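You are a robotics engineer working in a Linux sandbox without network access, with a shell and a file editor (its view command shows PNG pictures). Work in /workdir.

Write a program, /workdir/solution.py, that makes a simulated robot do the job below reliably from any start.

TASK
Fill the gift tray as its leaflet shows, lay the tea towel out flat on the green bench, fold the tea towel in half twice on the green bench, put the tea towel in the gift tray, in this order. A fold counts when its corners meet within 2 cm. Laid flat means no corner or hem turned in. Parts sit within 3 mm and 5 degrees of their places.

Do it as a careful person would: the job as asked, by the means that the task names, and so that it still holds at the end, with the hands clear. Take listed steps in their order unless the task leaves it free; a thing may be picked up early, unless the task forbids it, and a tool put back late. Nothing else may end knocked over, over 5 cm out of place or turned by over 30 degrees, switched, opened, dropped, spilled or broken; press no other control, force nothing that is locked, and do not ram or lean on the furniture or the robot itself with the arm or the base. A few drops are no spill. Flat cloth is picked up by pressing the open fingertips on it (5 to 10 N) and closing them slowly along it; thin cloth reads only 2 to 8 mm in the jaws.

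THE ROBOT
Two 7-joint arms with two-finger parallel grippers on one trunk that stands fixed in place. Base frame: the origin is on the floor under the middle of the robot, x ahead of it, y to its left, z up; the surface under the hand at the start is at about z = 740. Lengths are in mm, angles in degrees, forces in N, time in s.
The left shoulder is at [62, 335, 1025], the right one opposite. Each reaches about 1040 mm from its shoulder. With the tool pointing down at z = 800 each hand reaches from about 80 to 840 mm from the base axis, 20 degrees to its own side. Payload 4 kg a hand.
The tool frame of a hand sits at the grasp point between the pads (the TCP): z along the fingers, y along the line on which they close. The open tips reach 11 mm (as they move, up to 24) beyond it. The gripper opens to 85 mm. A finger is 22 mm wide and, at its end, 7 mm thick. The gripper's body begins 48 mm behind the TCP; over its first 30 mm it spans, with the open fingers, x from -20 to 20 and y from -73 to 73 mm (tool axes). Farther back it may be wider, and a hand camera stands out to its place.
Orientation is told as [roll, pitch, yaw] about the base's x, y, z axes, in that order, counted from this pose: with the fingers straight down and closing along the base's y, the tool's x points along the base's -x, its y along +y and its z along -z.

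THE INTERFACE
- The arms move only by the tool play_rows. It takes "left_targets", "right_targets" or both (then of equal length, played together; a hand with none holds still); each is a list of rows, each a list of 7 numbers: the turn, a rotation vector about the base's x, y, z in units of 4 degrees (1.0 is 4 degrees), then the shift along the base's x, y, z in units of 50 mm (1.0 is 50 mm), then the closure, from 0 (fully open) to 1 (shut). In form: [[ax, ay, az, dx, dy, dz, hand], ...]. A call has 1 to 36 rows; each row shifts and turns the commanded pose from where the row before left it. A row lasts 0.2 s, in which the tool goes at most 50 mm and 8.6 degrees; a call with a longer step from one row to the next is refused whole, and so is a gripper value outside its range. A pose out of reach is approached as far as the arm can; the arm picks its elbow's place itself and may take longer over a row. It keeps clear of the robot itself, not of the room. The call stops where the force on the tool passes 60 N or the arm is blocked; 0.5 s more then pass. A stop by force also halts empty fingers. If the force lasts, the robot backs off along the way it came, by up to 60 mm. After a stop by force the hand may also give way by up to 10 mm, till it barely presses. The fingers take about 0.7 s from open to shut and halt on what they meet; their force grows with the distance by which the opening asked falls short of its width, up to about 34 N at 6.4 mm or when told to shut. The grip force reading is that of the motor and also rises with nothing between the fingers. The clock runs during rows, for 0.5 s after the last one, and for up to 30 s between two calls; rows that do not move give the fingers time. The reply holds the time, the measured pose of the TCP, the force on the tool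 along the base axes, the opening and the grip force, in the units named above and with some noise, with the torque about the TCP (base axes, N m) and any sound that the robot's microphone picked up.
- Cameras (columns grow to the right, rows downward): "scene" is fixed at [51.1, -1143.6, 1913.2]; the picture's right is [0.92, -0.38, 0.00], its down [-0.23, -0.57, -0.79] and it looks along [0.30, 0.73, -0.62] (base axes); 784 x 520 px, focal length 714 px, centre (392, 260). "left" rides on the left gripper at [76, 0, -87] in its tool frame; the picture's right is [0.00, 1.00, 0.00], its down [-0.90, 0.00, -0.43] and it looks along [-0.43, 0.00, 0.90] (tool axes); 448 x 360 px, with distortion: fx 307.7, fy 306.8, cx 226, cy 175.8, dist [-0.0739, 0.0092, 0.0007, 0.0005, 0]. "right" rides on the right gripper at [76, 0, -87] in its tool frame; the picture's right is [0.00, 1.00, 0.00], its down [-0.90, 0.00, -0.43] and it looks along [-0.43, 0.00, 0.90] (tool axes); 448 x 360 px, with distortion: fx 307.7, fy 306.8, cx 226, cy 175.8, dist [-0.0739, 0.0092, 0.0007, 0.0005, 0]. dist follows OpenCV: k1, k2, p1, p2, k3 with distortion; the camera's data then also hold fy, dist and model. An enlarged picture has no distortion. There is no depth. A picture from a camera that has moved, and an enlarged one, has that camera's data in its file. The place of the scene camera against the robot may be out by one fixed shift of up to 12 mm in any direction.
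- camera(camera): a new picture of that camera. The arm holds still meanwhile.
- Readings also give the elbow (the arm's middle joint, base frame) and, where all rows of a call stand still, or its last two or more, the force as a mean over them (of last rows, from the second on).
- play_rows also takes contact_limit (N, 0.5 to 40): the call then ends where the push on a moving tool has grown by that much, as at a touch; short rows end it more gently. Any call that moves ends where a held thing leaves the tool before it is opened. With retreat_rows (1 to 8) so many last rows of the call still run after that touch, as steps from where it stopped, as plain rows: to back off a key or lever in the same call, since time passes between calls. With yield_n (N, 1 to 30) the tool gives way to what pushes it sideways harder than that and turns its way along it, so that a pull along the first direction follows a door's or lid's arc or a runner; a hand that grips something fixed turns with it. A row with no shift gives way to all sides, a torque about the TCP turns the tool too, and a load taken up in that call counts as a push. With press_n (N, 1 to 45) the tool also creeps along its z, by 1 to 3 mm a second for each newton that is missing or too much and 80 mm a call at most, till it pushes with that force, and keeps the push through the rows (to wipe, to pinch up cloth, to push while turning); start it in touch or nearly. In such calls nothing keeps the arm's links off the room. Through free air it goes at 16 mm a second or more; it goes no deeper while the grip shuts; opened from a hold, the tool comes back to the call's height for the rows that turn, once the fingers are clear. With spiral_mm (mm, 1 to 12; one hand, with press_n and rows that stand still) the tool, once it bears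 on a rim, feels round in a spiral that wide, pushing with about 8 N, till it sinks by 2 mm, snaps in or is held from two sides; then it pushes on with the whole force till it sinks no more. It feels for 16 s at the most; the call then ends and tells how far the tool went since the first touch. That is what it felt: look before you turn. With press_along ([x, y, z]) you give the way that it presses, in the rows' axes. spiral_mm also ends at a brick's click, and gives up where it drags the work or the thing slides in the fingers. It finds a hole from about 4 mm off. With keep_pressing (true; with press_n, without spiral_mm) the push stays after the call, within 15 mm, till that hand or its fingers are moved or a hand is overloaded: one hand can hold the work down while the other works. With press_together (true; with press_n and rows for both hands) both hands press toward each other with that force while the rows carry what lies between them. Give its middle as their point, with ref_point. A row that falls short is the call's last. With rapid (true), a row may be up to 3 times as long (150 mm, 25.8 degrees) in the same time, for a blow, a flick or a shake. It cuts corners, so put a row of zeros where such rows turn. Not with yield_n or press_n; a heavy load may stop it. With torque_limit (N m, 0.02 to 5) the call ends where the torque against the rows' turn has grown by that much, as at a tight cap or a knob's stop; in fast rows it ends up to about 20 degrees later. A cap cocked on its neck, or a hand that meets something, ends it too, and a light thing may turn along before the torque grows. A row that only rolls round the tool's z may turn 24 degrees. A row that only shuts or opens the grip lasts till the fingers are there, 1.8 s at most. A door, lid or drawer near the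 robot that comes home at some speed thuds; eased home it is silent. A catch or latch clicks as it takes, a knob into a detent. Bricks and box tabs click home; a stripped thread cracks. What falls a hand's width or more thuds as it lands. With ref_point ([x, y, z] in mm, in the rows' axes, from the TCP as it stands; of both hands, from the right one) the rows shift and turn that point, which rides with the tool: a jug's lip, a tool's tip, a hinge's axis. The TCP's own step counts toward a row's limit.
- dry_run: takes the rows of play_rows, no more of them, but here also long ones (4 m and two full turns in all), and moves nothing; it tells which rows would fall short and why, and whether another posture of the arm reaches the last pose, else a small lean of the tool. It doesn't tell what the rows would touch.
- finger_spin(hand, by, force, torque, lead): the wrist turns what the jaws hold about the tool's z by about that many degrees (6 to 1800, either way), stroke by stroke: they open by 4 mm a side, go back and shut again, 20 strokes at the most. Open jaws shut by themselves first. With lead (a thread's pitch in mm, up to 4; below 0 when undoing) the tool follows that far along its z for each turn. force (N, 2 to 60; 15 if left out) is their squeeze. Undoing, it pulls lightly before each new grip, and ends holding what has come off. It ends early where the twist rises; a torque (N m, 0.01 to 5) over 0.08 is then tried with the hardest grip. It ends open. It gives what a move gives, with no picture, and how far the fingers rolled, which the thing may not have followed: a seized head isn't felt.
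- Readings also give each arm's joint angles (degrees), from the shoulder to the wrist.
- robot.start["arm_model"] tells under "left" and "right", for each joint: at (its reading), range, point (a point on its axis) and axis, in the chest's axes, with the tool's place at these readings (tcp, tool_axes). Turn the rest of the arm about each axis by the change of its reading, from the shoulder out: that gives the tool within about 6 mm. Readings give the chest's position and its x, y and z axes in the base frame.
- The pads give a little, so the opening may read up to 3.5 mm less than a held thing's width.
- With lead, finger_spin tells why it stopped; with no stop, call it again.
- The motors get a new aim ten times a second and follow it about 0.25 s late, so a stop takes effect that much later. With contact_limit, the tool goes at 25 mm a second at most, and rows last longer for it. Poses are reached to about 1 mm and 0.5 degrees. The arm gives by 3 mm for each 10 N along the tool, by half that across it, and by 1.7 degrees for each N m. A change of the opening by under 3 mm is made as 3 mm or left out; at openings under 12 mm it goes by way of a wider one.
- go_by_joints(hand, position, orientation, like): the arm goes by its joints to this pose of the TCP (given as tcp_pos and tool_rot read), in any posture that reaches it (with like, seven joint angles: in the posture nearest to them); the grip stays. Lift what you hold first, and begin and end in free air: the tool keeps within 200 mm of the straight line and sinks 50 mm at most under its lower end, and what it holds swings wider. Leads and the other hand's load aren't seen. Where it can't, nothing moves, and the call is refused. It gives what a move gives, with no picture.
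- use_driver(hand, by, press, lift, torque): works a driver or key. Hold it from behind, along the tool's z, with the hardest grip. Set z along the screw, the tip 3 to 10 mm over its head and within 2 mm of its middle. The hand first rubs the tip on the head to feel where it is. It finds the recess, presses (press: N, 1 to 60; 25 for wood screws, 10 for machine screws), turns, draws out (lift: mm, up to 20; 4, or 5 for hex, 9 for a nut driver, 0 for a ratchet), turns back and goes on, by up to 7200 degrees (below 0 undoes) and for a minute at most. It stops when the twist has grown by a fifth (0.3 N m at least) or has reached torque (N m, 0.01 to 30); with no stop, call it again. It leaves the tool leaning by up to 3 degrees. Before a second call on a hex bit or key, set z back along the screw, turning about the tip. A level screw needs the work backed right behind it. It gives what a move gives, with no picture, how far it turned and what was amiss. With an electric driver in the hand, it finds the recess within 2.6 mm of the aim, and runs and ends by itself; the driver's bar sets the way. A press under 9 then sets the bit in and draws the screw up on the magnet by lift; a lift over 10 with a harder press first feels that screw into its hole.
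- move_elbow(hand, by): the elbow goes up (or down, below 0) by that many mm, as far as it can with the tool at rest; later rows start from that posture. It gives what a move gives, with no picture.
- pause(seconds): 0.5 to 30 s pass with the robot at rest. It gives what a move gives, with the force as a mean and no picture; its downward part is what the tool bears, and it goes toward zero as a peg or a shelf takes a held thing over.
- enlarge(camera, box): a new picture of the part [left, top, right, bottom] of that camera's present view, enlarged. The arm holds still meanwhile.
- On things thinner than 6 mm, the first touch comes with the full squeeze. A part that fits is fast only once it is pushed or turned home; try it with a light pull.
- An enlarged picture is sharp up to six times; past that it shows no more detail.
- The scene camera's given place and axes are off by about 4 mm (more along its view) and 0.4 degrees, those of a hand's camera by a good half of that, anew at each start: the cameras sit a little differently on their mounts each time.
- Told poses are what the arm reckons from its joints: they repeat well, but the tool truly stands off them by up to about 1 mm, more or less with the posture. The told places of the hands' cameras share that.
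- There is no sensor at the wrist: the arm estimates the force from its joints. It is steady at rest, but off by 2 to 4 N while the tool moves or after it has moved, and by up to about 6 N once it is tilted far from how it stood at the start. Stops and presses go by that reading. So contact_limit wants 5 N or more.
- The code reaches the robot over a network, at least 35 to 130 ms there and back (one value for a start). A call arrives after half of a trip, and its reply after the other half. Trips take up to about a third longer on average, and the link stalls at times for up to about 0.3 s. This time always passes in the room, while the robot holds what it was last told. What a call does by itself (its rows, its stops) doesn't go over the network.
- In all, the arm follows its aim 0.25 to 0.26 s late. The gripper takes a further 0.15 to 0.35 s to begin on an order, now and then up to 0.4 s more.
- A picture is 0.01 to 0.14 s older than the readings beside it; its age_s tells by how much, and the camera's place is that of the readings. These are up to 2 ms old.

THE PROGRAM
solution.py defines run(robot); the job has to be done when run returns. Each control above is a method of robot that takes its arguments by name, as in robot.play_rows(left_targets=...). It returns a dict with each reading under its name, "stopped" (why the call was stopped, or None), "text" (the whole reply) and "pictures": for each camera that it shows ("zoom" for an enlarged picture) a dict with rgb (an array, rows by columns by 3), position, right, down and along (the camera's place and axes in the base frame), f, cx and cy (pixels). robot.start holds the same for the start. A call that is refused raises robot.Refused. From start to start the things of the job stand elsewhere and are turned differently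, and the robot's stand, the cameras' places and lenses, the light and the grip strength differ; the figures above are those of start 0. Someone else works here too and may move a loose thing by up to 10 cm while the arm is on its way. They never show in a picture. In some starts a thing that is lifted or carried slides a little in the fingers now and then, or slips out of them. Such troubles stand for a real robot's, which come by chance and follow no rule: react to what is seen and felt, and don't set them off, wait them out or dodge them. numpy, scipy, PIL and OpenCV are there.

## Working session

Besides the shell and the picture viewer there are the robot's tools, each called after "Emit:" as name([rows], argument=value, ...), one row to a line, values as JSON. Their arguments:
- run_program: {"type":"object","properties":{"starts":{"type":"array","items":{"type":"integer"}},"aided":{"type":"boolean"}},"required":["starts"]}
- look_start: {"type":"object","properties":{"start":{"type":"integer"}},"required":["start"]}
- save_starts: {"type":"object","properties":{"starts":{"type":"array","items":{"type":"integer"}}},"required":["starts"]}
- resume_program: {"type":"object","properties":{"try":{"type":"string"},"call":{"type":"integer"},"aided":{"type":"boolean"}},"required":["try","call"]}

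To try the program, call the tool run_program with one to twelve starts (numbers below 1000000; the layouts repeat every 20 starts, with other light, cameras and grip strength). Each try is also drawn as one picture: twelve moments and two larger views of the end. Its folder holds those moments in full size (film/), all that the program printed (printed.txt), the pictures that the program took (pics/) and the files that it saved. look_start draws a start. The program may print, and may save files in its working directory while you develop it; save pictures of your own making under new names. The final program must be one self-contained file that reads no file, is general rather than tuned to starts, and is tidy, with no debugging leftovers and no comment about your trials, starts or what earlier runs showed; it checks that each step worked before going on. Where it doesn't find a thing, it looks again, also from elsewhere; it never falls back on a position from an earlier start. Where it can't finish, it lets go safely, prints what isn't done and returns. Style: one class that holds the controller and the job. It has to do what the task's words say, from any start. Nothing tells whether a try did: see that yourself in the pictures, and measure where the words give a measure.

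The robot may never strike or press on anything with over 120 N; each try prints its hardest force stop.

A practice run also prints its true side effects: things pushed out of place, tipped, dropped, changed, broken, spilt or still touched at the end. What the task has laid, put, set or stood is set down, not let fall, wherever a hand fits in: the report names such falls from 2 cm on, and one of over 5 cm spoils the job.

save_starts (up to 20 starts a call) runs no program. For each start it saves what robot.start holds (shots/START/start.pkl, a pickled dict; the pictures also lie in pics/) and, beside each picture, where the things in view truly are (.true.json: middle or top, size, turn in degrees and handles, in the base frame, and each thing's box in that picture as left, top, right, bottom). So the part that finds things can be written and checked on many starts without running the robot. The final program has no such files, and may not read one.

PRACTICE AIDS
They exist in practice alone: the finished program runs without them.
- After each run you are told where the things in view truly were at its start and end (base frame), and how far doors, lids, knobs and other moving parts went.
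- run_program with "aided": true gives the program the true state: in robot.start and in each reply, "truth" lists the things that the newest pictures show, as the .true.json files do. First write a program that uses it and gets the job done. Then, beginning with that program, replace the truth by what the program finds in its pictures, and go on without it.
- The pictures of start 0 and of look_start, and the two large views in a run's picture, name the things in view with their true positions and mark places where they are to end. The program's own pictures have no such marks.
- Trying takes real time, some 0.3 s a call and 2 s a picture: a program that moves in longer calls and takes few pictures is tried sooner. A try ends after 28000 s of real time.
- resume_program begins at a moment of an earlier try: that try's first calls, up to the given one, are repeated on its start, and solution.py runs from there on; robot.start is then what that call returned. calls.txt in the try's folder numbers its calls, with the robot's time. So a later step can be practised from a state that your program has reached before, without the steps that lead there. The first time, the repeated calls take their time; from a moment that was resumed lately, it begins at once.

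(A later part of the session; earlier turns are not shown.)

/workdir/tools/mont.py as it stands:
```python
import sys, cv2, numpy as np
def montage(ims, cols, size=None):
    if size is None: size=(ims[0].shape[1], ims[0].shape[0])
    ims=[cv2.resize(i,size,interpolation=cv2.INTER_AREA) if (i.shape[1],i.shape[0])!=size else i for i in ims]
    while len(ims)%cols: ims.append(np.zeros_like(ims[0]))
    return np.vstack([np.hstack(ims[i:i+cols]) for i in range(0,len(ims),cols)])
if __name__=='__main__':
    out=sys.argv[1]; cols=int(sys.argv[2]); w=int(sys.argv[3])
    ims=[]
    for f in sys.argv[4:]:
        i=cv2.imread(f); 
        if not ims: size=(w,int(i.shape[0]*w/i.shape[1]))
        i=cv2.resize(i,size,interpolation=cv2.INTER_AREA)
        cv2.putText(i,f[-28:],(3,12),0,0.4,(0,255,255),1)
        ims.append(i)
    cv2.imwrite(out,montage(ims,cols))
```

Emit:
run_program(starts=[19,6], aided=true)

```text
start 19: the program ran to its end; ended at 49 s after 38 calls; force stops 0; side effects: none; picture: runs/004_start19/film.png
truly, at the start (base frame, mm): gift tray middle [478.0, 324.0, 755.0], turned 98.0 degrees; candle tin middle [584.0, 43.0, 761.0], turned -75.0 degrees; match jar middle [512.0, 37.0, 769.0], turned -50.0 degrees; beeswax votive middle [280.0, 103.0, 765.0], turned 15.0 degrees; tin lid middle [431.0, 86.0, 746.0], turned -98.0 degrees; jar cork middle [344.0, 45.0, 751.0], turned -2.0 degrees; tea towel middle [362.0, -158.0, 760.0], its own corners [[493.0, -72.0, 762.0], [474.0, -175.0, 741.0], [251.0, -197.0, 741.0], [315.0, -79.0, 752.0]], 23% lying open; green bench top [588.0, -244.0, 740.0], turned -90.0 degrees; gift tray top [483.0, 286.0, 744.0], turned 98.0 degrees; gift tray leaflet middle [785.0, 79.0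, 873.0], turned -101.0 degrees
truly, at the end (base frame, mm): gift tray middle [478.0, 324.0, 755.0], turned 98.0 degrees; candle tin middle [584.0, 43.0, 761.0], turned -75.0 degrees; match jar middle [512.0, 37.0, 769.0], turned -50.0 degrees; beeswax votive middle [280.0, 103.0, 765.0], turned 15.0 degrees; tin lid middle [431.0, 86.0, 746.0], turned -98.0 degrees; jar cork middle [344.0, 45.0, 751.0], turned -2.0 degrees; tea towel middle [362.0, -158.0, 760.0], its own corners [[493.0, -72.0, 762.0], [474.0, -175.0, 741.0], [251.0, -197.0, 741.0], [315.0, -79.0, 752.0]], 23% lying open; green bench top [588.0, -244.0, 740.0], turned -90.0 degrees; gift tray top [483.0, 286.0, 744.0], turned 98.0 degrees
[3 t6.0] j left p[450.2, 200.0, 1000.3] r[0.2, -0.1, 90.0] F[-0.2, 1.5, -0.9] o85.2 g0.1 j[28.2, 16.7, 13.1, 95.6, -4.0, 68.4, 75.9] e[171.1, 277.1, 1426.8]  
[4 t7.7] look left p[548.6, 398.8, 872.9] r[0.1, 0.3, 89.9] F[-0.4, 2.2, 1.7] o85.2 g0.0 j[1.2, 35.3, 15.0, 91.9, -11.0, 54.3, 107.7] e[305.2, 329.9, 1367.1]  
[7 t8.9] look left p[463.7, 385.9, 873.1] r[-0.3, -0.1, 89.9] F[-0.4, 1.8, 0.5] o85.2 g0.1 j[3.9, 26.0, 16.4, 109.5, -9.9, 45.5, 107.9] e[245.9, 322.9, 1401.7]  
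[10 t9.9] look left p[380.1, 376.4, 873.4] r[-0.5, -0.1, 89.9] F[1.0, 1.0, -0.3] o85.2 g0.1 j[4.6, 17.1, 16.2, 124.5, -7.5, 38.9, 106.8] e[185.0, 326.0, 1427.1]  
[13 t13.2] look left p[584.9, 44.2, 873.2] r[0.5, -0.1, 90.1] F[-0.5, 1.3, -0.3] o85.2 g0.1 j[34.7, 48.0, 13.2, 66.0, -10.7, 67.7, 68.3] e[321.1, 156.1, 1306.1]  
[16 t15.0] look left p[512.0, 35.5, 872.2] r[0.0, 0.2, 90.2] F[-1.0, 2.1, -0.1] o85.2 g0.1 j[41.0, 40.4, 14.2, 81.9, -10.8, 59.0, 65.3] e[270.0, 155.0, 1344.1]  
[19 t16.3] look left p[430.5, 86.1, 873.6] r[0.0, -0.1, 90.1] F[-0.9, 1.2, -0.1] o85.2 g0.1 j[42.7, 29.8, 13.6, 102.1, -8.8, 49.2, 64.9] e[217.9, 191.8, 1389.1]  
[22 t17.6] look left p[344.3, 44.8, 872.6] r[-0.1, -0.2, 89.7] F[-1.6, 0.3, 0.1] o85.2 g0.1 j[55.2, 25.6, 13.9, 109.9, -8.1, 45.5, 53.3] e[168.8, 183.0, 1404.0]  
[25 t18.7] look left p[280.6, 103.5, 873.1] r[-0.2, 0.4, 90.3] F[-0.7, 1.1, 0.2] o85.2 g0.0 j[56.5, 16.3, 13.6, 125.5, -6.3, 38.3, 51.2] e[131.1, 233.0, 1427.9]  
[28 t21.7] side left p[450.1, 98.9, 950.4] r[0.6, -0.2, 179.7] F[-2.4, 1.9, 0.4] o85.2 g0.1 j[56.0, 27.5, 38.5, 94.5, -19.2, 64.7, -12.0] e[176.1, 170.1, 1396.0]  
[29 t33.9] cam right p[449.9, -238.5, 1131.0] r[-0.3, -64.4, 90.3] F[-3.0, -0.4, 0.1] o85.2 g0.1 j[-38.3, 23.1, -17.5, 96.3, -51.2, 92.7, -56.6] e[185.0, -436.1, 1412.2]  
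[35 t42.3] wall left p[450.1, 249.3, 1001.4] r[-0.3, -79.9, 90.6] F[-2.3, 3.1, -0.8] o0.0 g32.5 j[62.5, 55.4, 32.6, 85.0, 35.0, 97.2, 47.1] e[227.1, 23.9, 1260.9]  
[36 t43.8] wall left p[449.4, 420.0, 999.4] r[0.2, -79.9, 90.1] F[-1.6, 2.9, 0.1] o0.0 g32.8 j[53.1, 49.0, 37.6, 107.6, 46.6, 74.8, 40.5] e[257.0, 78.0, 1298.1]  
[37 t47.0] wall left p[449.9, 474.6, 999.2] r[0.0, -79.9, 90.3] F[-1.4, 1.4, -0.8] o0.0 g33.1 j[49.1, 48.3, 40.5, 112.3, 51.8, 67.4, 38.5] e[273.1, 95.1, 1300.9] stopped in row 2 (left hand): the force on the tool changed by as much as was asked; the commanded pose now lies on the row's line, as far along as the tool got 
52.39858341217041

start 6: the program ran to its end; ended at 52 s after 38 calls; force stops 0; side effects: none; picture: runs/004_start6/film.png
truly, at the start (base frame, mm): gift tray middle [483.0, 320.0, 755.0], turned -85.0 degrees; candle tin middle [591.0, 49.0, 761.0], turned -110.0 degrees; match jar middle [376.0, 60.0, 769.0], turned 0.0 degrees; beeswax votive middle [265.0, 100.0, 765.0], turned 170.0 degrees; tin lid middle [439.0, 62.0, 746.0], turned 94.0 degrees; jar cork middle [290.0, 9.0, 751.0], turned -112.0 degrees; tea towel middle [414.0, -135.0, 766.0], its own corners [[496.0, -41.0, 750.0], [515.0, -110.0, 741.0], [384.0, -215.0, 842.0], [444.0, -44.0, 763.0]], 18% lying open; green bench top [588.0, -244.0, 740.0], turned -90.0 degrees; gift tray top [480.0, 358.0, 744.0], turned -85.0 degrees; gift tray leaflet middle [791.0, 151.0, 873.0], turned -101.0 degrees
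truly, at the end (base frame, mm): gift tray middle [483.0, 320.0, 755.0], turned -85.0 degrees; candle tin middle [591.0, 49.0, 761.0], turned -110.0 degrees; match jar middle [376.0, 60.0, 769.0], turned 0.0 degrees; beeswax votive middle [265.0, 100.0, 765.0], turned 170.0 degrees; tin lid middle [439.0, 62.0, 746.0], turned 94.0 degrees; jar cork middle [290.0, 9.0, 751.0], turned -112.0 degrees; tea towel middle [414.0, -135.0, 766.0], its own corners [[496.0, -41.0, 750.0], [515.0, -110.0, 741.0], [384.0, -215.0, 842.0], [444.0, -44.0, 763.0]], 18% lying open; green bench top [588.0, -244.0, 740.0], turned -90.0 degrees; gift tray top [480.0, 358.0, 744.0], turned -85.0 degrees
[3 t6.7] j left p[449.7, 200.5, 1000.1] r[-0.1, 0.1, 90.0] F[1.2, 0.7, -1.2] o85.2 g0.1 j[37.7, 17.0, 25.7, 96.5, -7.9, 68.2, 80.0] e[162.8, 258.2, 1426.0]  
[4 t8.2] look left p[406.9, 270.7, 872.5] r[0.0, 0.1, 90.0] F[0.3, -0.2, 0.7] o85.2 g0.2 j[27.3, 20.9, 23.1, 119.5, -12.3, 41.8, 93.6] e[198.0, 264.9, 1417.0]  
[7 t9.5] look left p[492.1, 279.1, 873.7] r[0.2, -0.1, 90.0] F[-0.5, 0.2, -0.6] o85.2 g0.0 j[22.8, 29.8, 23.4, 103.8, -14.9, 49.7, 97.5] e[257.2, 254.0, 1388.9]  
[10 t10.8] look left p[576.1, 284.2, 871.9] r[0.3, -0.1, 90.0] F[-1.5, 1.0, 0.5] o85.2 g0.1 j[18.7, 39.0, 23.0, 86.6, -16.7, 58.1, 98.6] e[314.1, 250.0, 1350.0]  
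[13 t13.6] look left p[590.9, 50.4, 873.4] r[-0.3, 0.3, 90.2] F[-0.1, -0.2, 0.0] o85.2 g0.1 j[38.0, 48.3, 21.6, 66.9, -17.4, 67.5, 73.4] e[312.1, 139.9, 1303.0]  
[16 t16.2] look left p[377.0, 58.9, 873.0] r[-0.2, -0.3, 89.8] F[1.0, 0.1, 0.3] o85.2 g0.1 j[58.0, 27.9, 24.3, 107.6, -14.6, 47.6, 63.9] e[170.9, 163.8, 1395.0]  
[19 t17.4] look left p[438.7, 61.0, 873.0] r[0.1, 0.0, 89.8] F[0.8, 0.8, 0.2] o85.2 g0.1 j[50.3, 32.9, 22.8, 98.1, -15.5, 52.3, 69.0] e[212.0, 156.2, 1377.0]  
[22 t19.1] look left p[290.0, 10.1, 873.0] r[-0.1, 0.0, 90.1] F[0.9, 0.1, 0.9] o85.2 g0.1 j[71.3, 25.3, 23.2, 112.0, -13.6, 45.3, 49.4] e[124.0, 160.0, 1404.0]  
[25 t20.5] look left p[264.8, 100.1, 873.0] r[0.0, 0.3, 90.0] F[0.0, 0.1, -0.2] o85.2 g0.1 j[69.0, 16.2, 25.8, 127.0, -11.6, 38.7, 54.9] e[109.0, 220.0, 1428.0]  
[28 t24.6] side left p[448.5, 99.9, 949.8] r[0.1, -0.3, -179.7] F[-0.1, 0.7, -0.8] o85.2 g0.0 j[63.0, 30.3, 50.0, 94.8, -25.0, 67.0, -7.1] e[165.0, 140.8, 1385.9]  
[29 t37.0] cam right p[450.3, -238.7, 1130.9] r[0.1, -64.5, 90.0] F[0.1, 2.4, 1.1] o85.2 g0.0 j[-38.9, 23.4, -18.5, 96.2, -50.9, 92.5, -57.0] e[184.8, -438.0, 1412.1]  
[35 t45.8] wall left p[450.0, 250.1, 1001.6] r[0.4, -80.0, 89.7] F[2.7, -0.2, 1.8] o0.0 g20.7 j[67.6, 58.2, 42.6, 85.6, 30.1, 93.3, 52.9] e[204.0, 0.0, 1242.9]  
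[36 t47.2] wall left p[449.3, 420.4, 999.3] r[0.3, -80.0, 89.9] F[2.7, -1.0, 0.7] o0.0 g20.7 j[58.8, 52.6, 47.4, 107.9, 41.4, 69.3, 46.3] e[241.0, 44.9, 1276.9]  
[37 t50.3] wall left p[450.6, 474.1, 999.0] r[0.2, -79.9, 89.9] F[3.2, -3.1, 1.7] o0.0 g20.4 j[54.8, 52.4, 50.4, 112.6, 46.2, 61.2, 44.4] e[260.1, 60.0, 1278.1] stopped in row 2 (left hand): the force on the tool changed by as much as was asked; the commanded pose now lies on the row's line, as far along as the tool got 
55.90126705169678
```

```bash
cd /workdir; ls runs; cut -c1-250 runs/*_start6/printed.txt; tail -5 runs/004_start19/printed.txt | cut -c1-250
```

```text
002_start19
003_start19
004_start19
004_start6
[3 t6.7] j left p[449.7, 200.5, 1000.1] r[-0.1, 0.1, 90.0] F[1.2, 0.7, -1.2] o85.2 g0.1 j[37.7, 17.0, 25.7, 96.5, -7.9, 68.2, 80.0] e[162.8, 258.2, 1426.0]  
[4 t8.2] look left p[406.9, 270.7, 872.5] r[0.0, 0.1, 90.0] F[0.3, -0.2, 0.7] o85.2 g0.2 j[27.3, 20.9, 23.1, 119.5, -12.3, 41.8, 93.6] e[198.0, 264.9, 1417.0]  
[7 t9.5] look left p[492.1, 279.1, 873.7] r[0.2, -0.1, 90.0] F[-0.5, 0.2, -0.6] o85.2 g0.0 j[22.8, 29.8, 23.4, 103.8, -14.9, 49.7, 97.5] e[257.2, 254.0, 1388.9]  
[10 t10.8] look left p[576.1, 284.2, 871.9] r[0.3, -0.1, 90.0] F[-1.5, 1.0, 0.5] o85.2 g0.1 j[18.7, 39.0, 23.0, 86.6, -16.7, 58.1, 98.6] e[314.1, 250.0, 1350.0]  
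[13 t13.6] look left p[590.9, 50.4, 873.4] r[-0.3, 0.3, 90.2] F[-0.1, -0.2, 0.0] o85.2 g0.1 j[38.0, 48.3, 21.6, 66.9, -17.4, 67.5, 73.4] e[312.1, 139.9, 1303.0]  
[16 t16.2] look left p[377.0, 58.9, 873.0] r[-0.2, -0.3, 89.8] F[1.0, 0.1, 0.3] o85.2 g0.1 j[58.0, 27.9, 24.3, 107.6, -14.6, 47.6, 63.9] e[170.9, 163.8, 1395.0]  
[19 t17.4] look left p[438.7, 61.0, 873.0] r[0.1, 0.0, 89.8] F[0.8, 0.8, 0.2] o85.2 g0.1 j[50.3, 32.9, 22.8, 98.1, -15.5, 52.3, 69.0] e[212.0, 156.2, 1377.0]  
[22 t19.1] look left p[290.0, 10.1, 873.0] r[-0.1, 0.0, 90.1] F[0.9, 0.1, 0.9] o85.2 g0.1 j[71.3, 25.3, 23.2, 112.0, -13.6, 45.3, 49.4] e[124.0, 160.0, 1404.0]  
[25 t20.5] look left p[264.8, 100.1, 873.0] r[0.0, 0.3, 90.0] F[0.0, 0.1, -0.2] o85.2 g0.1 j[69.0, 16.2, 25.8, 127.0, -11.6, 38.7, 54.9] e[109.0, 220.0, 1428.0]  
[28 t24.6] side left p[448.5, 99.9, 949.8] r[0.1, -0.3, -179.7] F[-0.1, 0.7, -0.8] o85.2 g0.0 j[63.0, 30.3, 50.0, 94.8, -25.0, 67.0, -7.1] e[165.0, 140.8, 1385.9]  
[29 t37.0] cam right p[450.3, -238.7, 1130.9] r[0.1, -64.5, 90.0] F[0.1, 2.4, 1.1] o85.2 g0.0 j[-38.9, 23.4, -18.5, 96.2, -50.9, 92.5, -57.0] e[184.8, -438.0, 1412.1]  
[35 t45.8] wall left p[450.0, 250.1, 1001.6] r[0.4, -80.0, 89.7] F[2.7, -0.2, 1.8] o0.0 g20.7 j[67.6, 58.2, 42.6, 85.6, 30.1, 93.3, 52.9] e[204.0, 0.0, 1242.9]  
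[36 t47.2] wall left p[449.3, 420.4, 999.3] r[0.3, -80.0, 89.9] F[2.7, -1.0, 0.7] o0.0 g20.7 j[58.8, 52.6, 47.4, 107.9, 41.4, 69.3, 46.3] e[241.0, 44.9, 1276.9]  
[37 t50.3] wall left p[450.6, 474.1, 999.0] r[0.2, -79.9, 89.9] F[3.2, -3.1, 1.7] o0.0 g20.4 j[54.8, 52.4, 50.4, 112.6, 46.2, 61.2, 44.4] e[260.1, 60.0, 1278.1] stopped in row 2 (left hand): the force on the tool changed by as much as was asked; the 
55.90126705169678
[29 t33.9] cam right p[449.9, -238.5, 1131.0] r[-0.3, -64.4, 90.3] F[-3.0, -0.4, 0.1] o85.2 g0.1 j[-38.3, 23.1, -17.5, 96.3, -51.2, 92.7, -56.6] e[185.0, -436.1, 1412.2]  
[35 t42.3] wall left p[450.1, 249.3, 1001.4] r[-0.3, -79.9, 90.6] F[-2.3, 3.1, -0.8] o0.0 g32.5 j[62.5, 55.4, 32.6, 85.0, 35.0, 97.2, 47.1] e[227.1, 23.9, 1260.9]  
[36 t43.8] wall left p[449.4, 420.0, 999.4] r[0.2, -79.9, 90.1] F[-1.6, 2.9, 0.1] o0.0 g32.8 j[53.1, 49.0, 37.6, 107.6, 46.6, 74.8, 40.5] e[257.0, 78.0, 1298.1]  
[37 t47.0] wall left p[449.9, 474.6, 999.2] r[0.0, -79.9, 90.3] F[-1.4, 1.4, -0.8] o0.0 g33.1 j[49.1, 48.3, 40.5, 112.3, 51.8, 67.4, 38.5] e[273.1, 95.1, 1300.9] stopped in row 2 (left hand): the force on the tool changed by as much as was asked; the
52.39858341217041
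```

```bash
cd /workdir; cd runs/004_start6/pics; python3 ../../../tools/mont.py ../../../view/a.png 4 448 $(ls *zoom*.png) ../../004_start19/pics/006_zoom.png
```

```text
[ WARN:0@0.056] global loadsave.cpp:275 findDecoder imread_('../../004_start19/pics/006_zoom.png'): can't open/read file: check file path/integrity
Traceback (most recent call last):
  File "/workdir/runs/004_start6/pics/../../../tools/mont.py", line 13, in <module>
    i=cv2.resize(i,size,interpolation=cv2.INTER_AREA)
cv2.error: OpenCV(4.12.0) /io/opencv/modules/imgproc/src/resize.cpp:4208: error: (-215:Assertion failed) !ssize.empty() in function 'resize'
```

View /workdir/view/a.png

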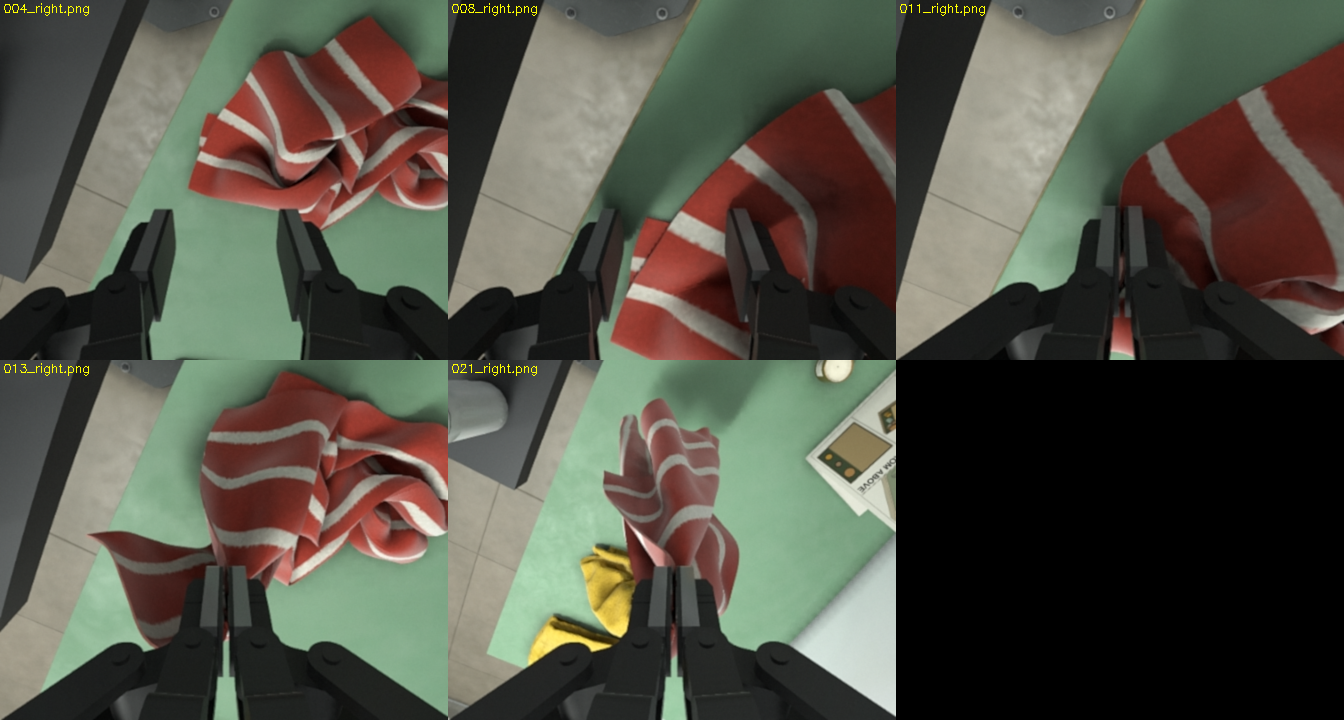

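```bash
cd /workdir; cd runs/004_start6/pics; python3 ../../../tools/mont.py ../../../view/a.png 4 448 $(ls *zoom*.png) $(ls ../../004_start19/pics/*zoom.png | head -1); ls *zoom.png
```

```text
007_zoom.png
010_zoom.png
013_zoom.png
017_zoom.png
020_zoom.png
023_zoom.png
027_zoom.png
030_zoom.png
035_zoom.png
037_zoom.png
040_zoom.png
```

View /workdir/view/a.png

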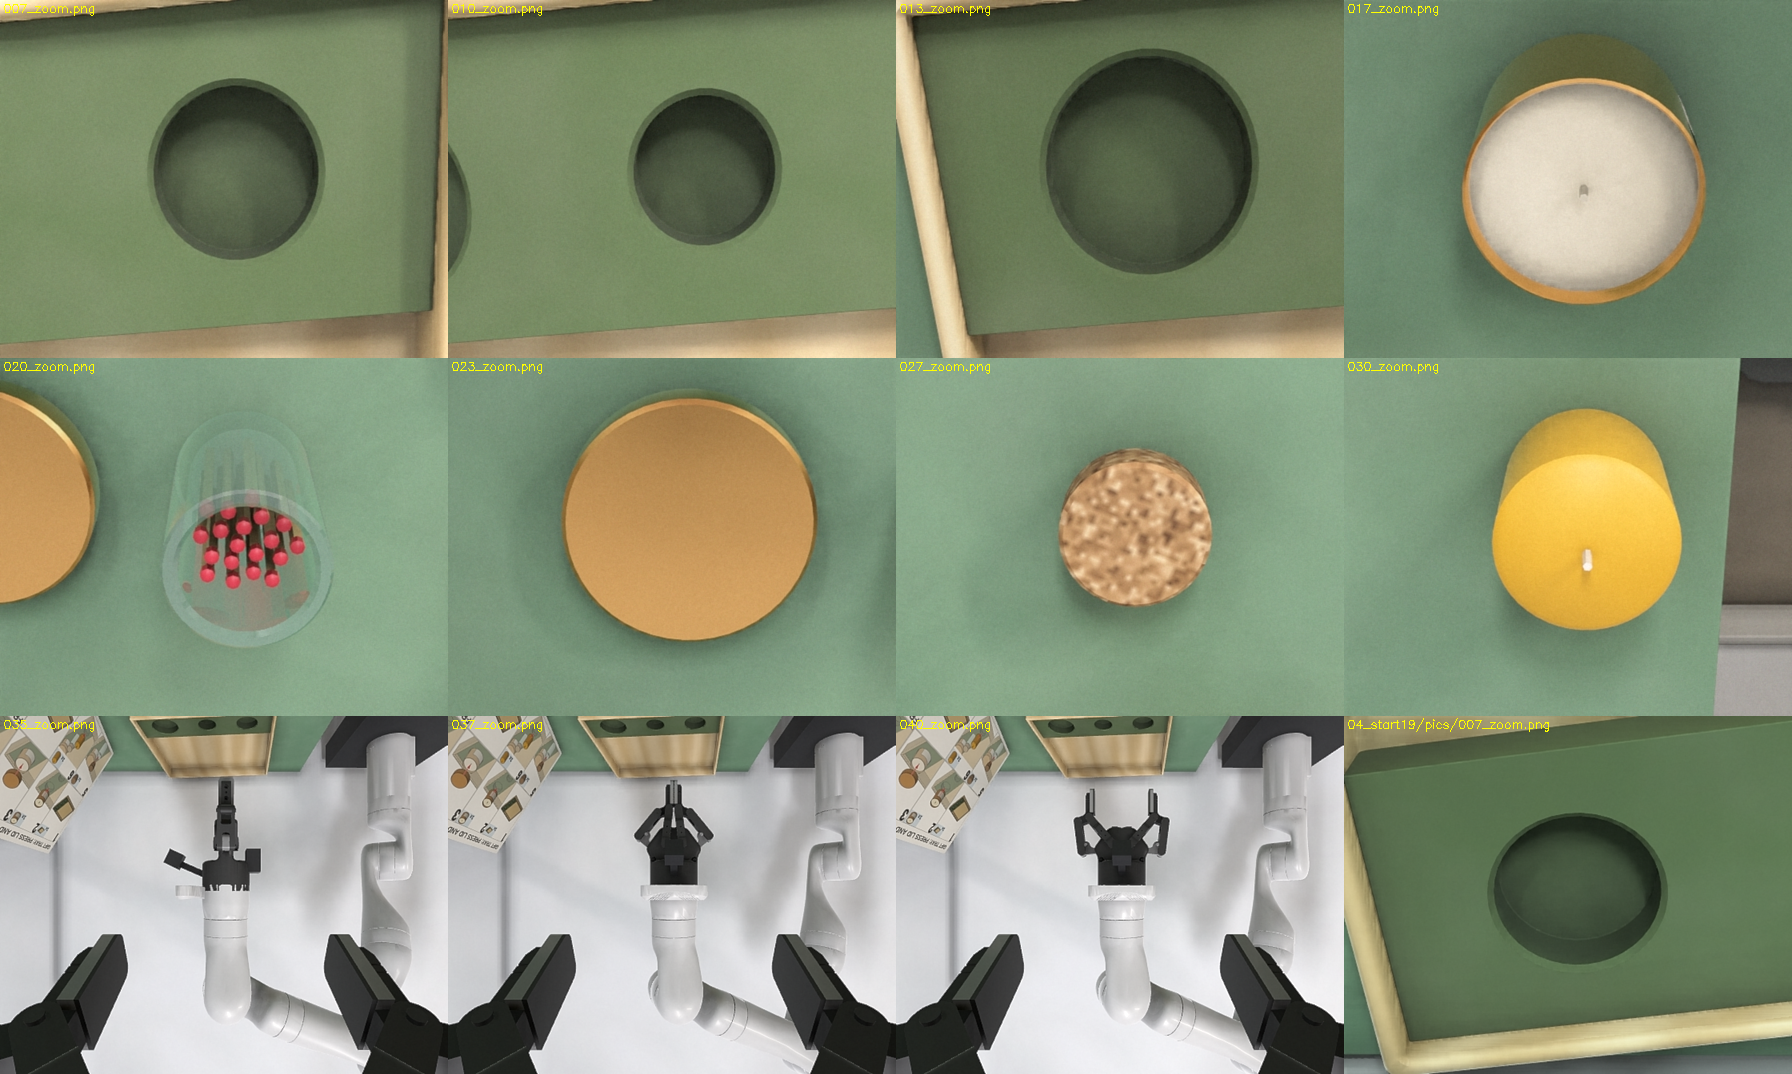

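```bash
cd /workdir; cat > tools/geo.py <<'E'
import cv2, json, numpy as np
def load(f):
    p={k:(np.array(v) if isinstance(v,list) else v) for k,v in json.load(open(f[:-4]+'.json')).items()}
    p['rgb']=cv2.imread(f)[:,:,::-1].copy(); return p
def project(p,P):
    d=np.asarray(P,float)-p['position']; z=d@p['along']; x=d@p['right']/z; y=d@p['down']/z
    if 'dist' in p:
        k1,k2,p1,p2,k3=p['dist']; r=x*x+y*y; g=1+k1*r+k2*r*r+k3*r**3
        x,y=x*g+2*p1*x*y+p2*(r+2*x*x), y*g+p1*(r+2*y*y)+2*p2*x*y
    return np.stack([p['cx']+p['f']*x,p['cy']+p.get('fy',p['f'])*y],-1)
def plane(p,o,u,v,nu,nv):
    a,b=np.meshgrid(np.arange(nu),np.arange(nv))
    P=np.array(o)+a[...,None]*np.array(u)+b[...,None]*np.array(v)
    q=project(p,P).astype(np.float32)
    return cv2.remap(p['rgb'],q[...,0],q[...,1],cv2.INTER_LINEAR)
def ray(p,uv):
    uv=np.asarray(uv,float); x=(uv[...,0]-p['cx'])/p['f']; y=(uv[...,1]-p['cy'])/p.get('fy',p['f'])
    return x[...,None]*p['right']+y[...,None]*p['down']+p['along']
def onz(p,uv,z):
    d=ray(p,uv); return p['position']+d*((z-p['position'][2])/d[...,2])[...,None]
E
cat > /tmp/m.py <<'E'
import sys; sys.path.insert(0,'tools')
from geo import *
ims=[]
for f in ['035','040']:
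    p=load(f'runs/004_start6/pics/{f}_zoom.png')
    im=plane(p,[450-150,100,950+330],[0.5,0,0],[0,0,-0.5],600,740)[:,:,::-1].copy()
    for k in range(-150,151,25):
        cv2.line(im,(300+2*k,0),(300+2*k,740),(0,255,255) if k%50==0 else (0,160,160),1); cv2.putText(im,str(k),(300+2*k,12),0,0.35,(0,0,255))
    for k in range(-25,330,25):
        cv2.line(im,(0,660-2*k),(600,660-2*k),(0,160,160),1); cv2.putText(im,str(k),(0,660-2*k),0,0.4,(0,0,255))
    ims.append(im)
cv2.imwrite('view/a.png',np.hstack(ims))
# wells: inner dark edge
def fit(f,c,r0,z):
    p=load(f); g=p['rgb'].astype(np.float32).mean(2)
    th=np.linspace(0,2*np.pi,90,endpoint=False); rr=np.arange(r0*0.8,r0*1.2,0.25)
    X=c[0]+np.cos(th)[:,None]*rr; Y=c[1]+np.sin(th)[:,None]*rr
    v=cv2.remap(cv2.GaussianBlur(g,(0,0),1),X.astype(np.float32),Y.astype(np.float32),cv2.INTER_LINEAR)
    d=np.gradient(v,axis=1); k=d.argmax(1)
    pts=np.stack([X[np.arange(90),k],Y[np.arange(90),k]],1)
    for zz in z:
        P=onz(p,pts,zz)[:,:2]; w=np.ones(90,bool)
        for it in range(6):
            s=np.linalg.lstsq(np.c_[2*P,np.ones(90)][w],(P**2).sum(1)[w],rcond=None)[0]; r=np.sqrt(s[2]+s[0]**2+s[1]**2)
            e=np.linalg.norm(P-s[:2],axis=1)-r; w=np.abs(e)<max(0.15,np.percentile(np.abs(e),60))
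        print(f[-20:],zz,s[:2].round(1),r.round(2))
fit('runs/004_start6/pics/007_zoom.png',(236,169),84,[756,760])
fit('runs/004_start6/pics/010_zoom.png',(257,166),72,[756,760])
fit('runs/004_start6/pics/013_zoom.png',(254,161),104,[756,760])
fit('runs/004_start19/pics/007_zoom.png',(233,175),80,[756,760])
E
python3 /tmp/m.py
```

```text
t6/pics/007_zoom.png 756 [404.2 212.5] 21.79
t6/pics/007_zoom.png 760 [404.2 212.1] 21.36
t6/pics/010_zoom.png 756 [483.6 219.7] 17.95
t6/pics/010_zoom.png 760 [483.7 219.4] 17.6
t6/pics/013_zoom.png 756 [569.2 225.6] 26.84
t6/pics/013_zoom.png 760 [569.4 225.3] 26.31
19/pics/007_zoom.png 756 [546.2 431.1] 21.5
19/pics/007_zoom.png 760 [546.3 429. ] 21.08
```

View /workdir/view/a.png

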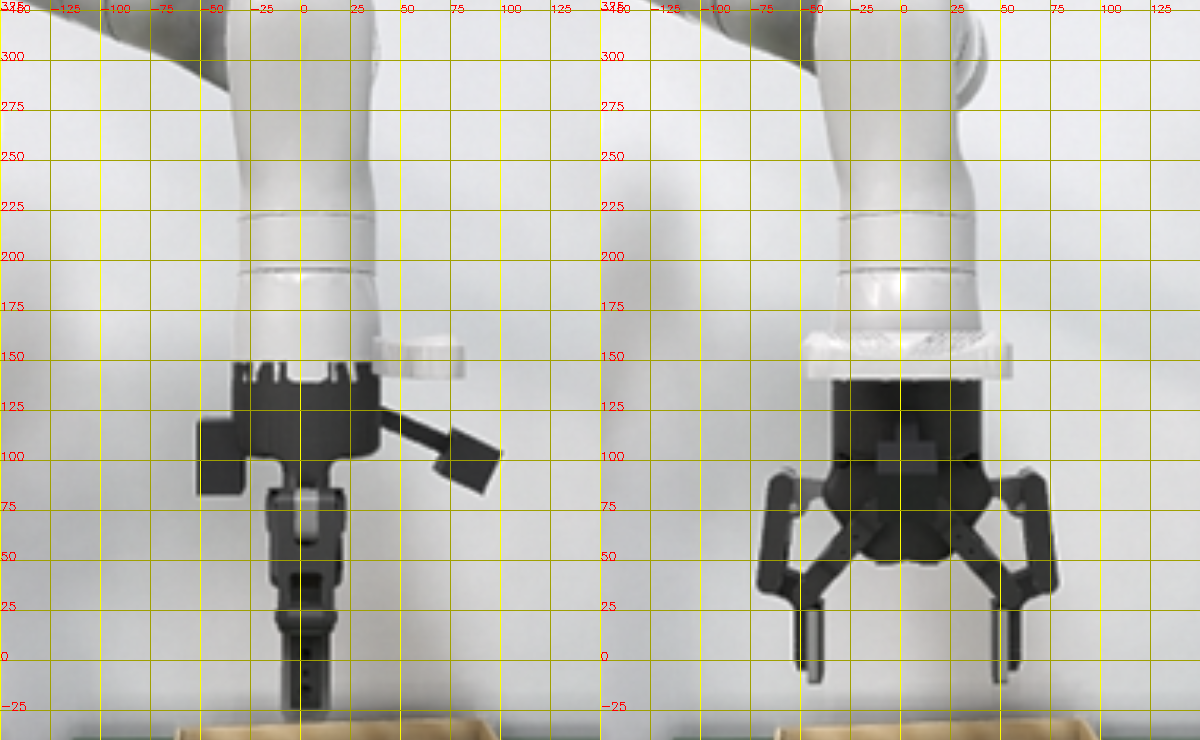

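```bash
cd /workdir; cat > /tmp/m.py <<'E'
import sys,pickle; sys.path.insert(0,'tools')
from geo import *
from scipy.spatial.transform import Rotation as Rot
np.set_printoptions(precision=2,suppress=True,linewidth=200)
DOWN=np.diag([-1.,1,-1]); ims=[]
for i in range(8):
    s=pickle.load(open(f'shots/{i}/start.pkl','rb'))
    for h in ('left','right'):
        p=s['pictures'][h]; R=Rot.from_euler('xyz',s[h+'_tool_rot'],degrees=True).as_matrix()@DOWN; t=np.array(s[h+'_tcp_pos'])
        print(i,h,R.T@(p['position']-t),R.T@p['along'],p['f'],p['fy'],p['cx'],p['cy'],p['dist'][:2],s[h+'_opening'])
        if h=='right':
            q=dict(p); 
            o=t+R@np.array([25,-65,11.]); im=plane(p,o,R@[0,.2,0],R@[-.2,0,0],650,200)[:,:,::-1].copy()
            for y in(-42.6,42.6): cv2.circle(im,(int((y+65)*5),int(14*5)),2,(0,255,255),-1)
            ims.append(im)
import mont
cv2.imwrite('view/a.png',mont.montage(ims,2))
E
python3 /tmp/m.py
```

```text
0 left [ 74.5   -0.93 -87.4 ] [-0.43  0.    0.9 ] 307.7 306.8 226.0 175.8 [-0.07  0.01] 85.2
0 right [ 75.8   1.6 -88.2] [-0.43 -0.    0.9 ] 307.7 306.8 226.0 175.8 [-0.07  0.01] 85.2
1 left [ 74.55  -0.8  -87.53] [-0.43 -0.    0.9 ] 307.7 306.8 226.0 175.8 [-0.07  0.01] 85.2
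1 right [ 75.9    1.01 -88.3 ] [-0.43 -0.    0.9 ] 307.7 306.8 226.0 175.8 [-0.07  0.01] 85.2
2 left [ 74.15   0.47 -87.17] [-0.43  0.    0.9 ] 307.7 306.8 226.0 175.8 [-0.07  0.01] 85.2
2 right [ 76.45   0.3  -88.13] [-0.43 -0.    0.9 ] 307.7 306.8 226.0 175.8 [-0.07  0.01] 85.2
3 left [ 76.45   1.43 -86.93] [-0.43  0.    0.9 ] 307.7 306.8 226.0 175.8 [-0.07  0.01] 85.2
3 right [ 75.7  -1.  -87.9] [-0.43  0.    0.9 ] 307.7 306.8 226.0 175.8 [-0.07  0.01] 85.2
4 left [ 76.3    1.17 -87.1 ] [-0.43 -0.    0.9 ] 307.7 306.8 226.0 175.8 [-0.07  0.01] 85.2
4 right [ 76.1  -0.8 -87.9] [-0.43 -0.    0.9 ] 307.7 306.8 226.0 175.8 [-0.07  0.01] 85.2
5 left [ 76.75  -0.65 -87.57] [-0.43 -0.    0.9 ] 307.7 306.8 226.0 175.8 [-0.07  0.01] 85.1
5 right [ 74.65  -0.18 -88.03] [-0.43 -0.    0.9 ] 307.7 306.8 226.0 175.8 [-0.07  0.01] 85.1
6 left [ 76.7  -1.2 -87.3] [-0.43 -0.    0.9 ] 307.7 306.8 226.0 175.8 [-0.07  0.01] 85.2
6 right [ 74.7    0.17 -88.5 ] [-0.43 -0.    0.9 ] 307.7 306.8 226.0 175.8 [-0.07  0.01] 85.2
7 left [ 75.8   -1.53 -87.3 ] [-0.43 -0.    0.9 ] 307.7 306.8 226.0 175.8 [-0.07  0.01] 85.2
7 right [ 74.6   0.7 -87.9] [-0.43 -0.    0.9 ] 307.7 306.8 226.0 175.8 [-0.07  0.01] 85.2
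```

View /workdir/view/a.png

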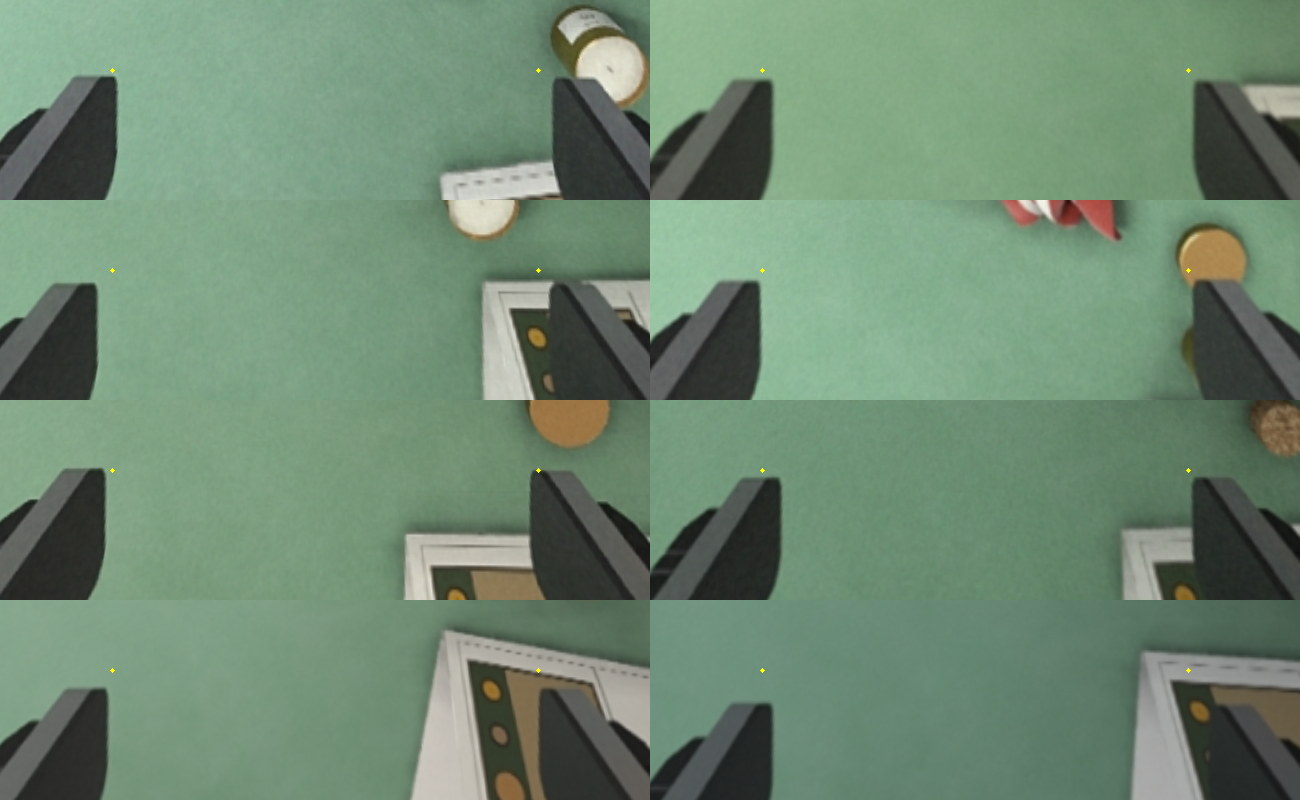

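```bash
cd /workdir; cat > /tmp/m.py <<'E'
import sys,pickle,re,glob; sys.path.insert(0,'tools')
from geo import *
from scipy.spatial.transform import Rotation as Rot
np.set_printoptions(precision=2,suppress=True,linewidth=200)
DOWN=np.diag([-1.,1,-1])
for run in ['004_start6','004_start19']:
    L=[l for l in open(f'runs/{run}/printed.txt') if ' look ' in l]
    Z=sorted(glob.glob(f'runs/{run}/pics/*zoom.png'))
    for l,z in zip(L,Z):
        t=np.array(eval(re.search(r' p(\[.*?\])',l)[1])); r=eval(re.search(r' r(\[.*?\])',l)[1])
        R=Rot.from_euler('xyz',r,degrees=True).as_matrix()@DOWN; p=load(z)
        print(run,R.T@(p['position']-t),100*R.T@p['along'])
E
python3 /tmp/m.py
```

```text
004_start6 [ 76.95   0.5  -87.67] [-42.95  -0.25  90.31]
004_start6 [ 77.85   0.9  -86.23] [-42.87  -0.28  90.34]
004_start6 [ 76.55   0.96 -88.03] [-42.86  -0.49  90.34]
004_start6 [ 77.26   0.71 -87.4 ] [-42.98  -0.26  90.29]
004_start6 [ 77.15   1.02 -87.41] [-42.99  -0.05  90.3 ]
004_start6 [ 75.9    0.19 -87.5 ] [-42.99  -0.28  90.29]
004_start6 [ 77.2    0.78 -87.8 ] [-42.83   0.05  90.37]
004_start6 [ 77.66   0.6  -86.99] [-43.19   0.    90.19]
004_start19 [ 74.26   0.82 -86.61] [-43.13  -0.1   90.22]
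004_start19 [ 74.35   0.41 -87.23] [-43.01  -0.03  90.27]
004_start19 [ 74.35   0.31 -87.24] [-42.97   0.08  90.3 ]
004_start19 [ 74.65   0.29 -87.33] [-42.94  -0.17  90.31]
004_start19 [ 74.5    0.36 -87.34] [-43.02  -0.2   90.27]
004_start19 [ 74.45   0.03 -87.13] [-43.05  -0.01  90.26]
004_start19 [ 74.6   -0.05 -87.66] [-42.97   0.02  90.3 ]
004_start19 [ 74.5    1.08 -86.79] [-43.25   0.04  90.17]
```

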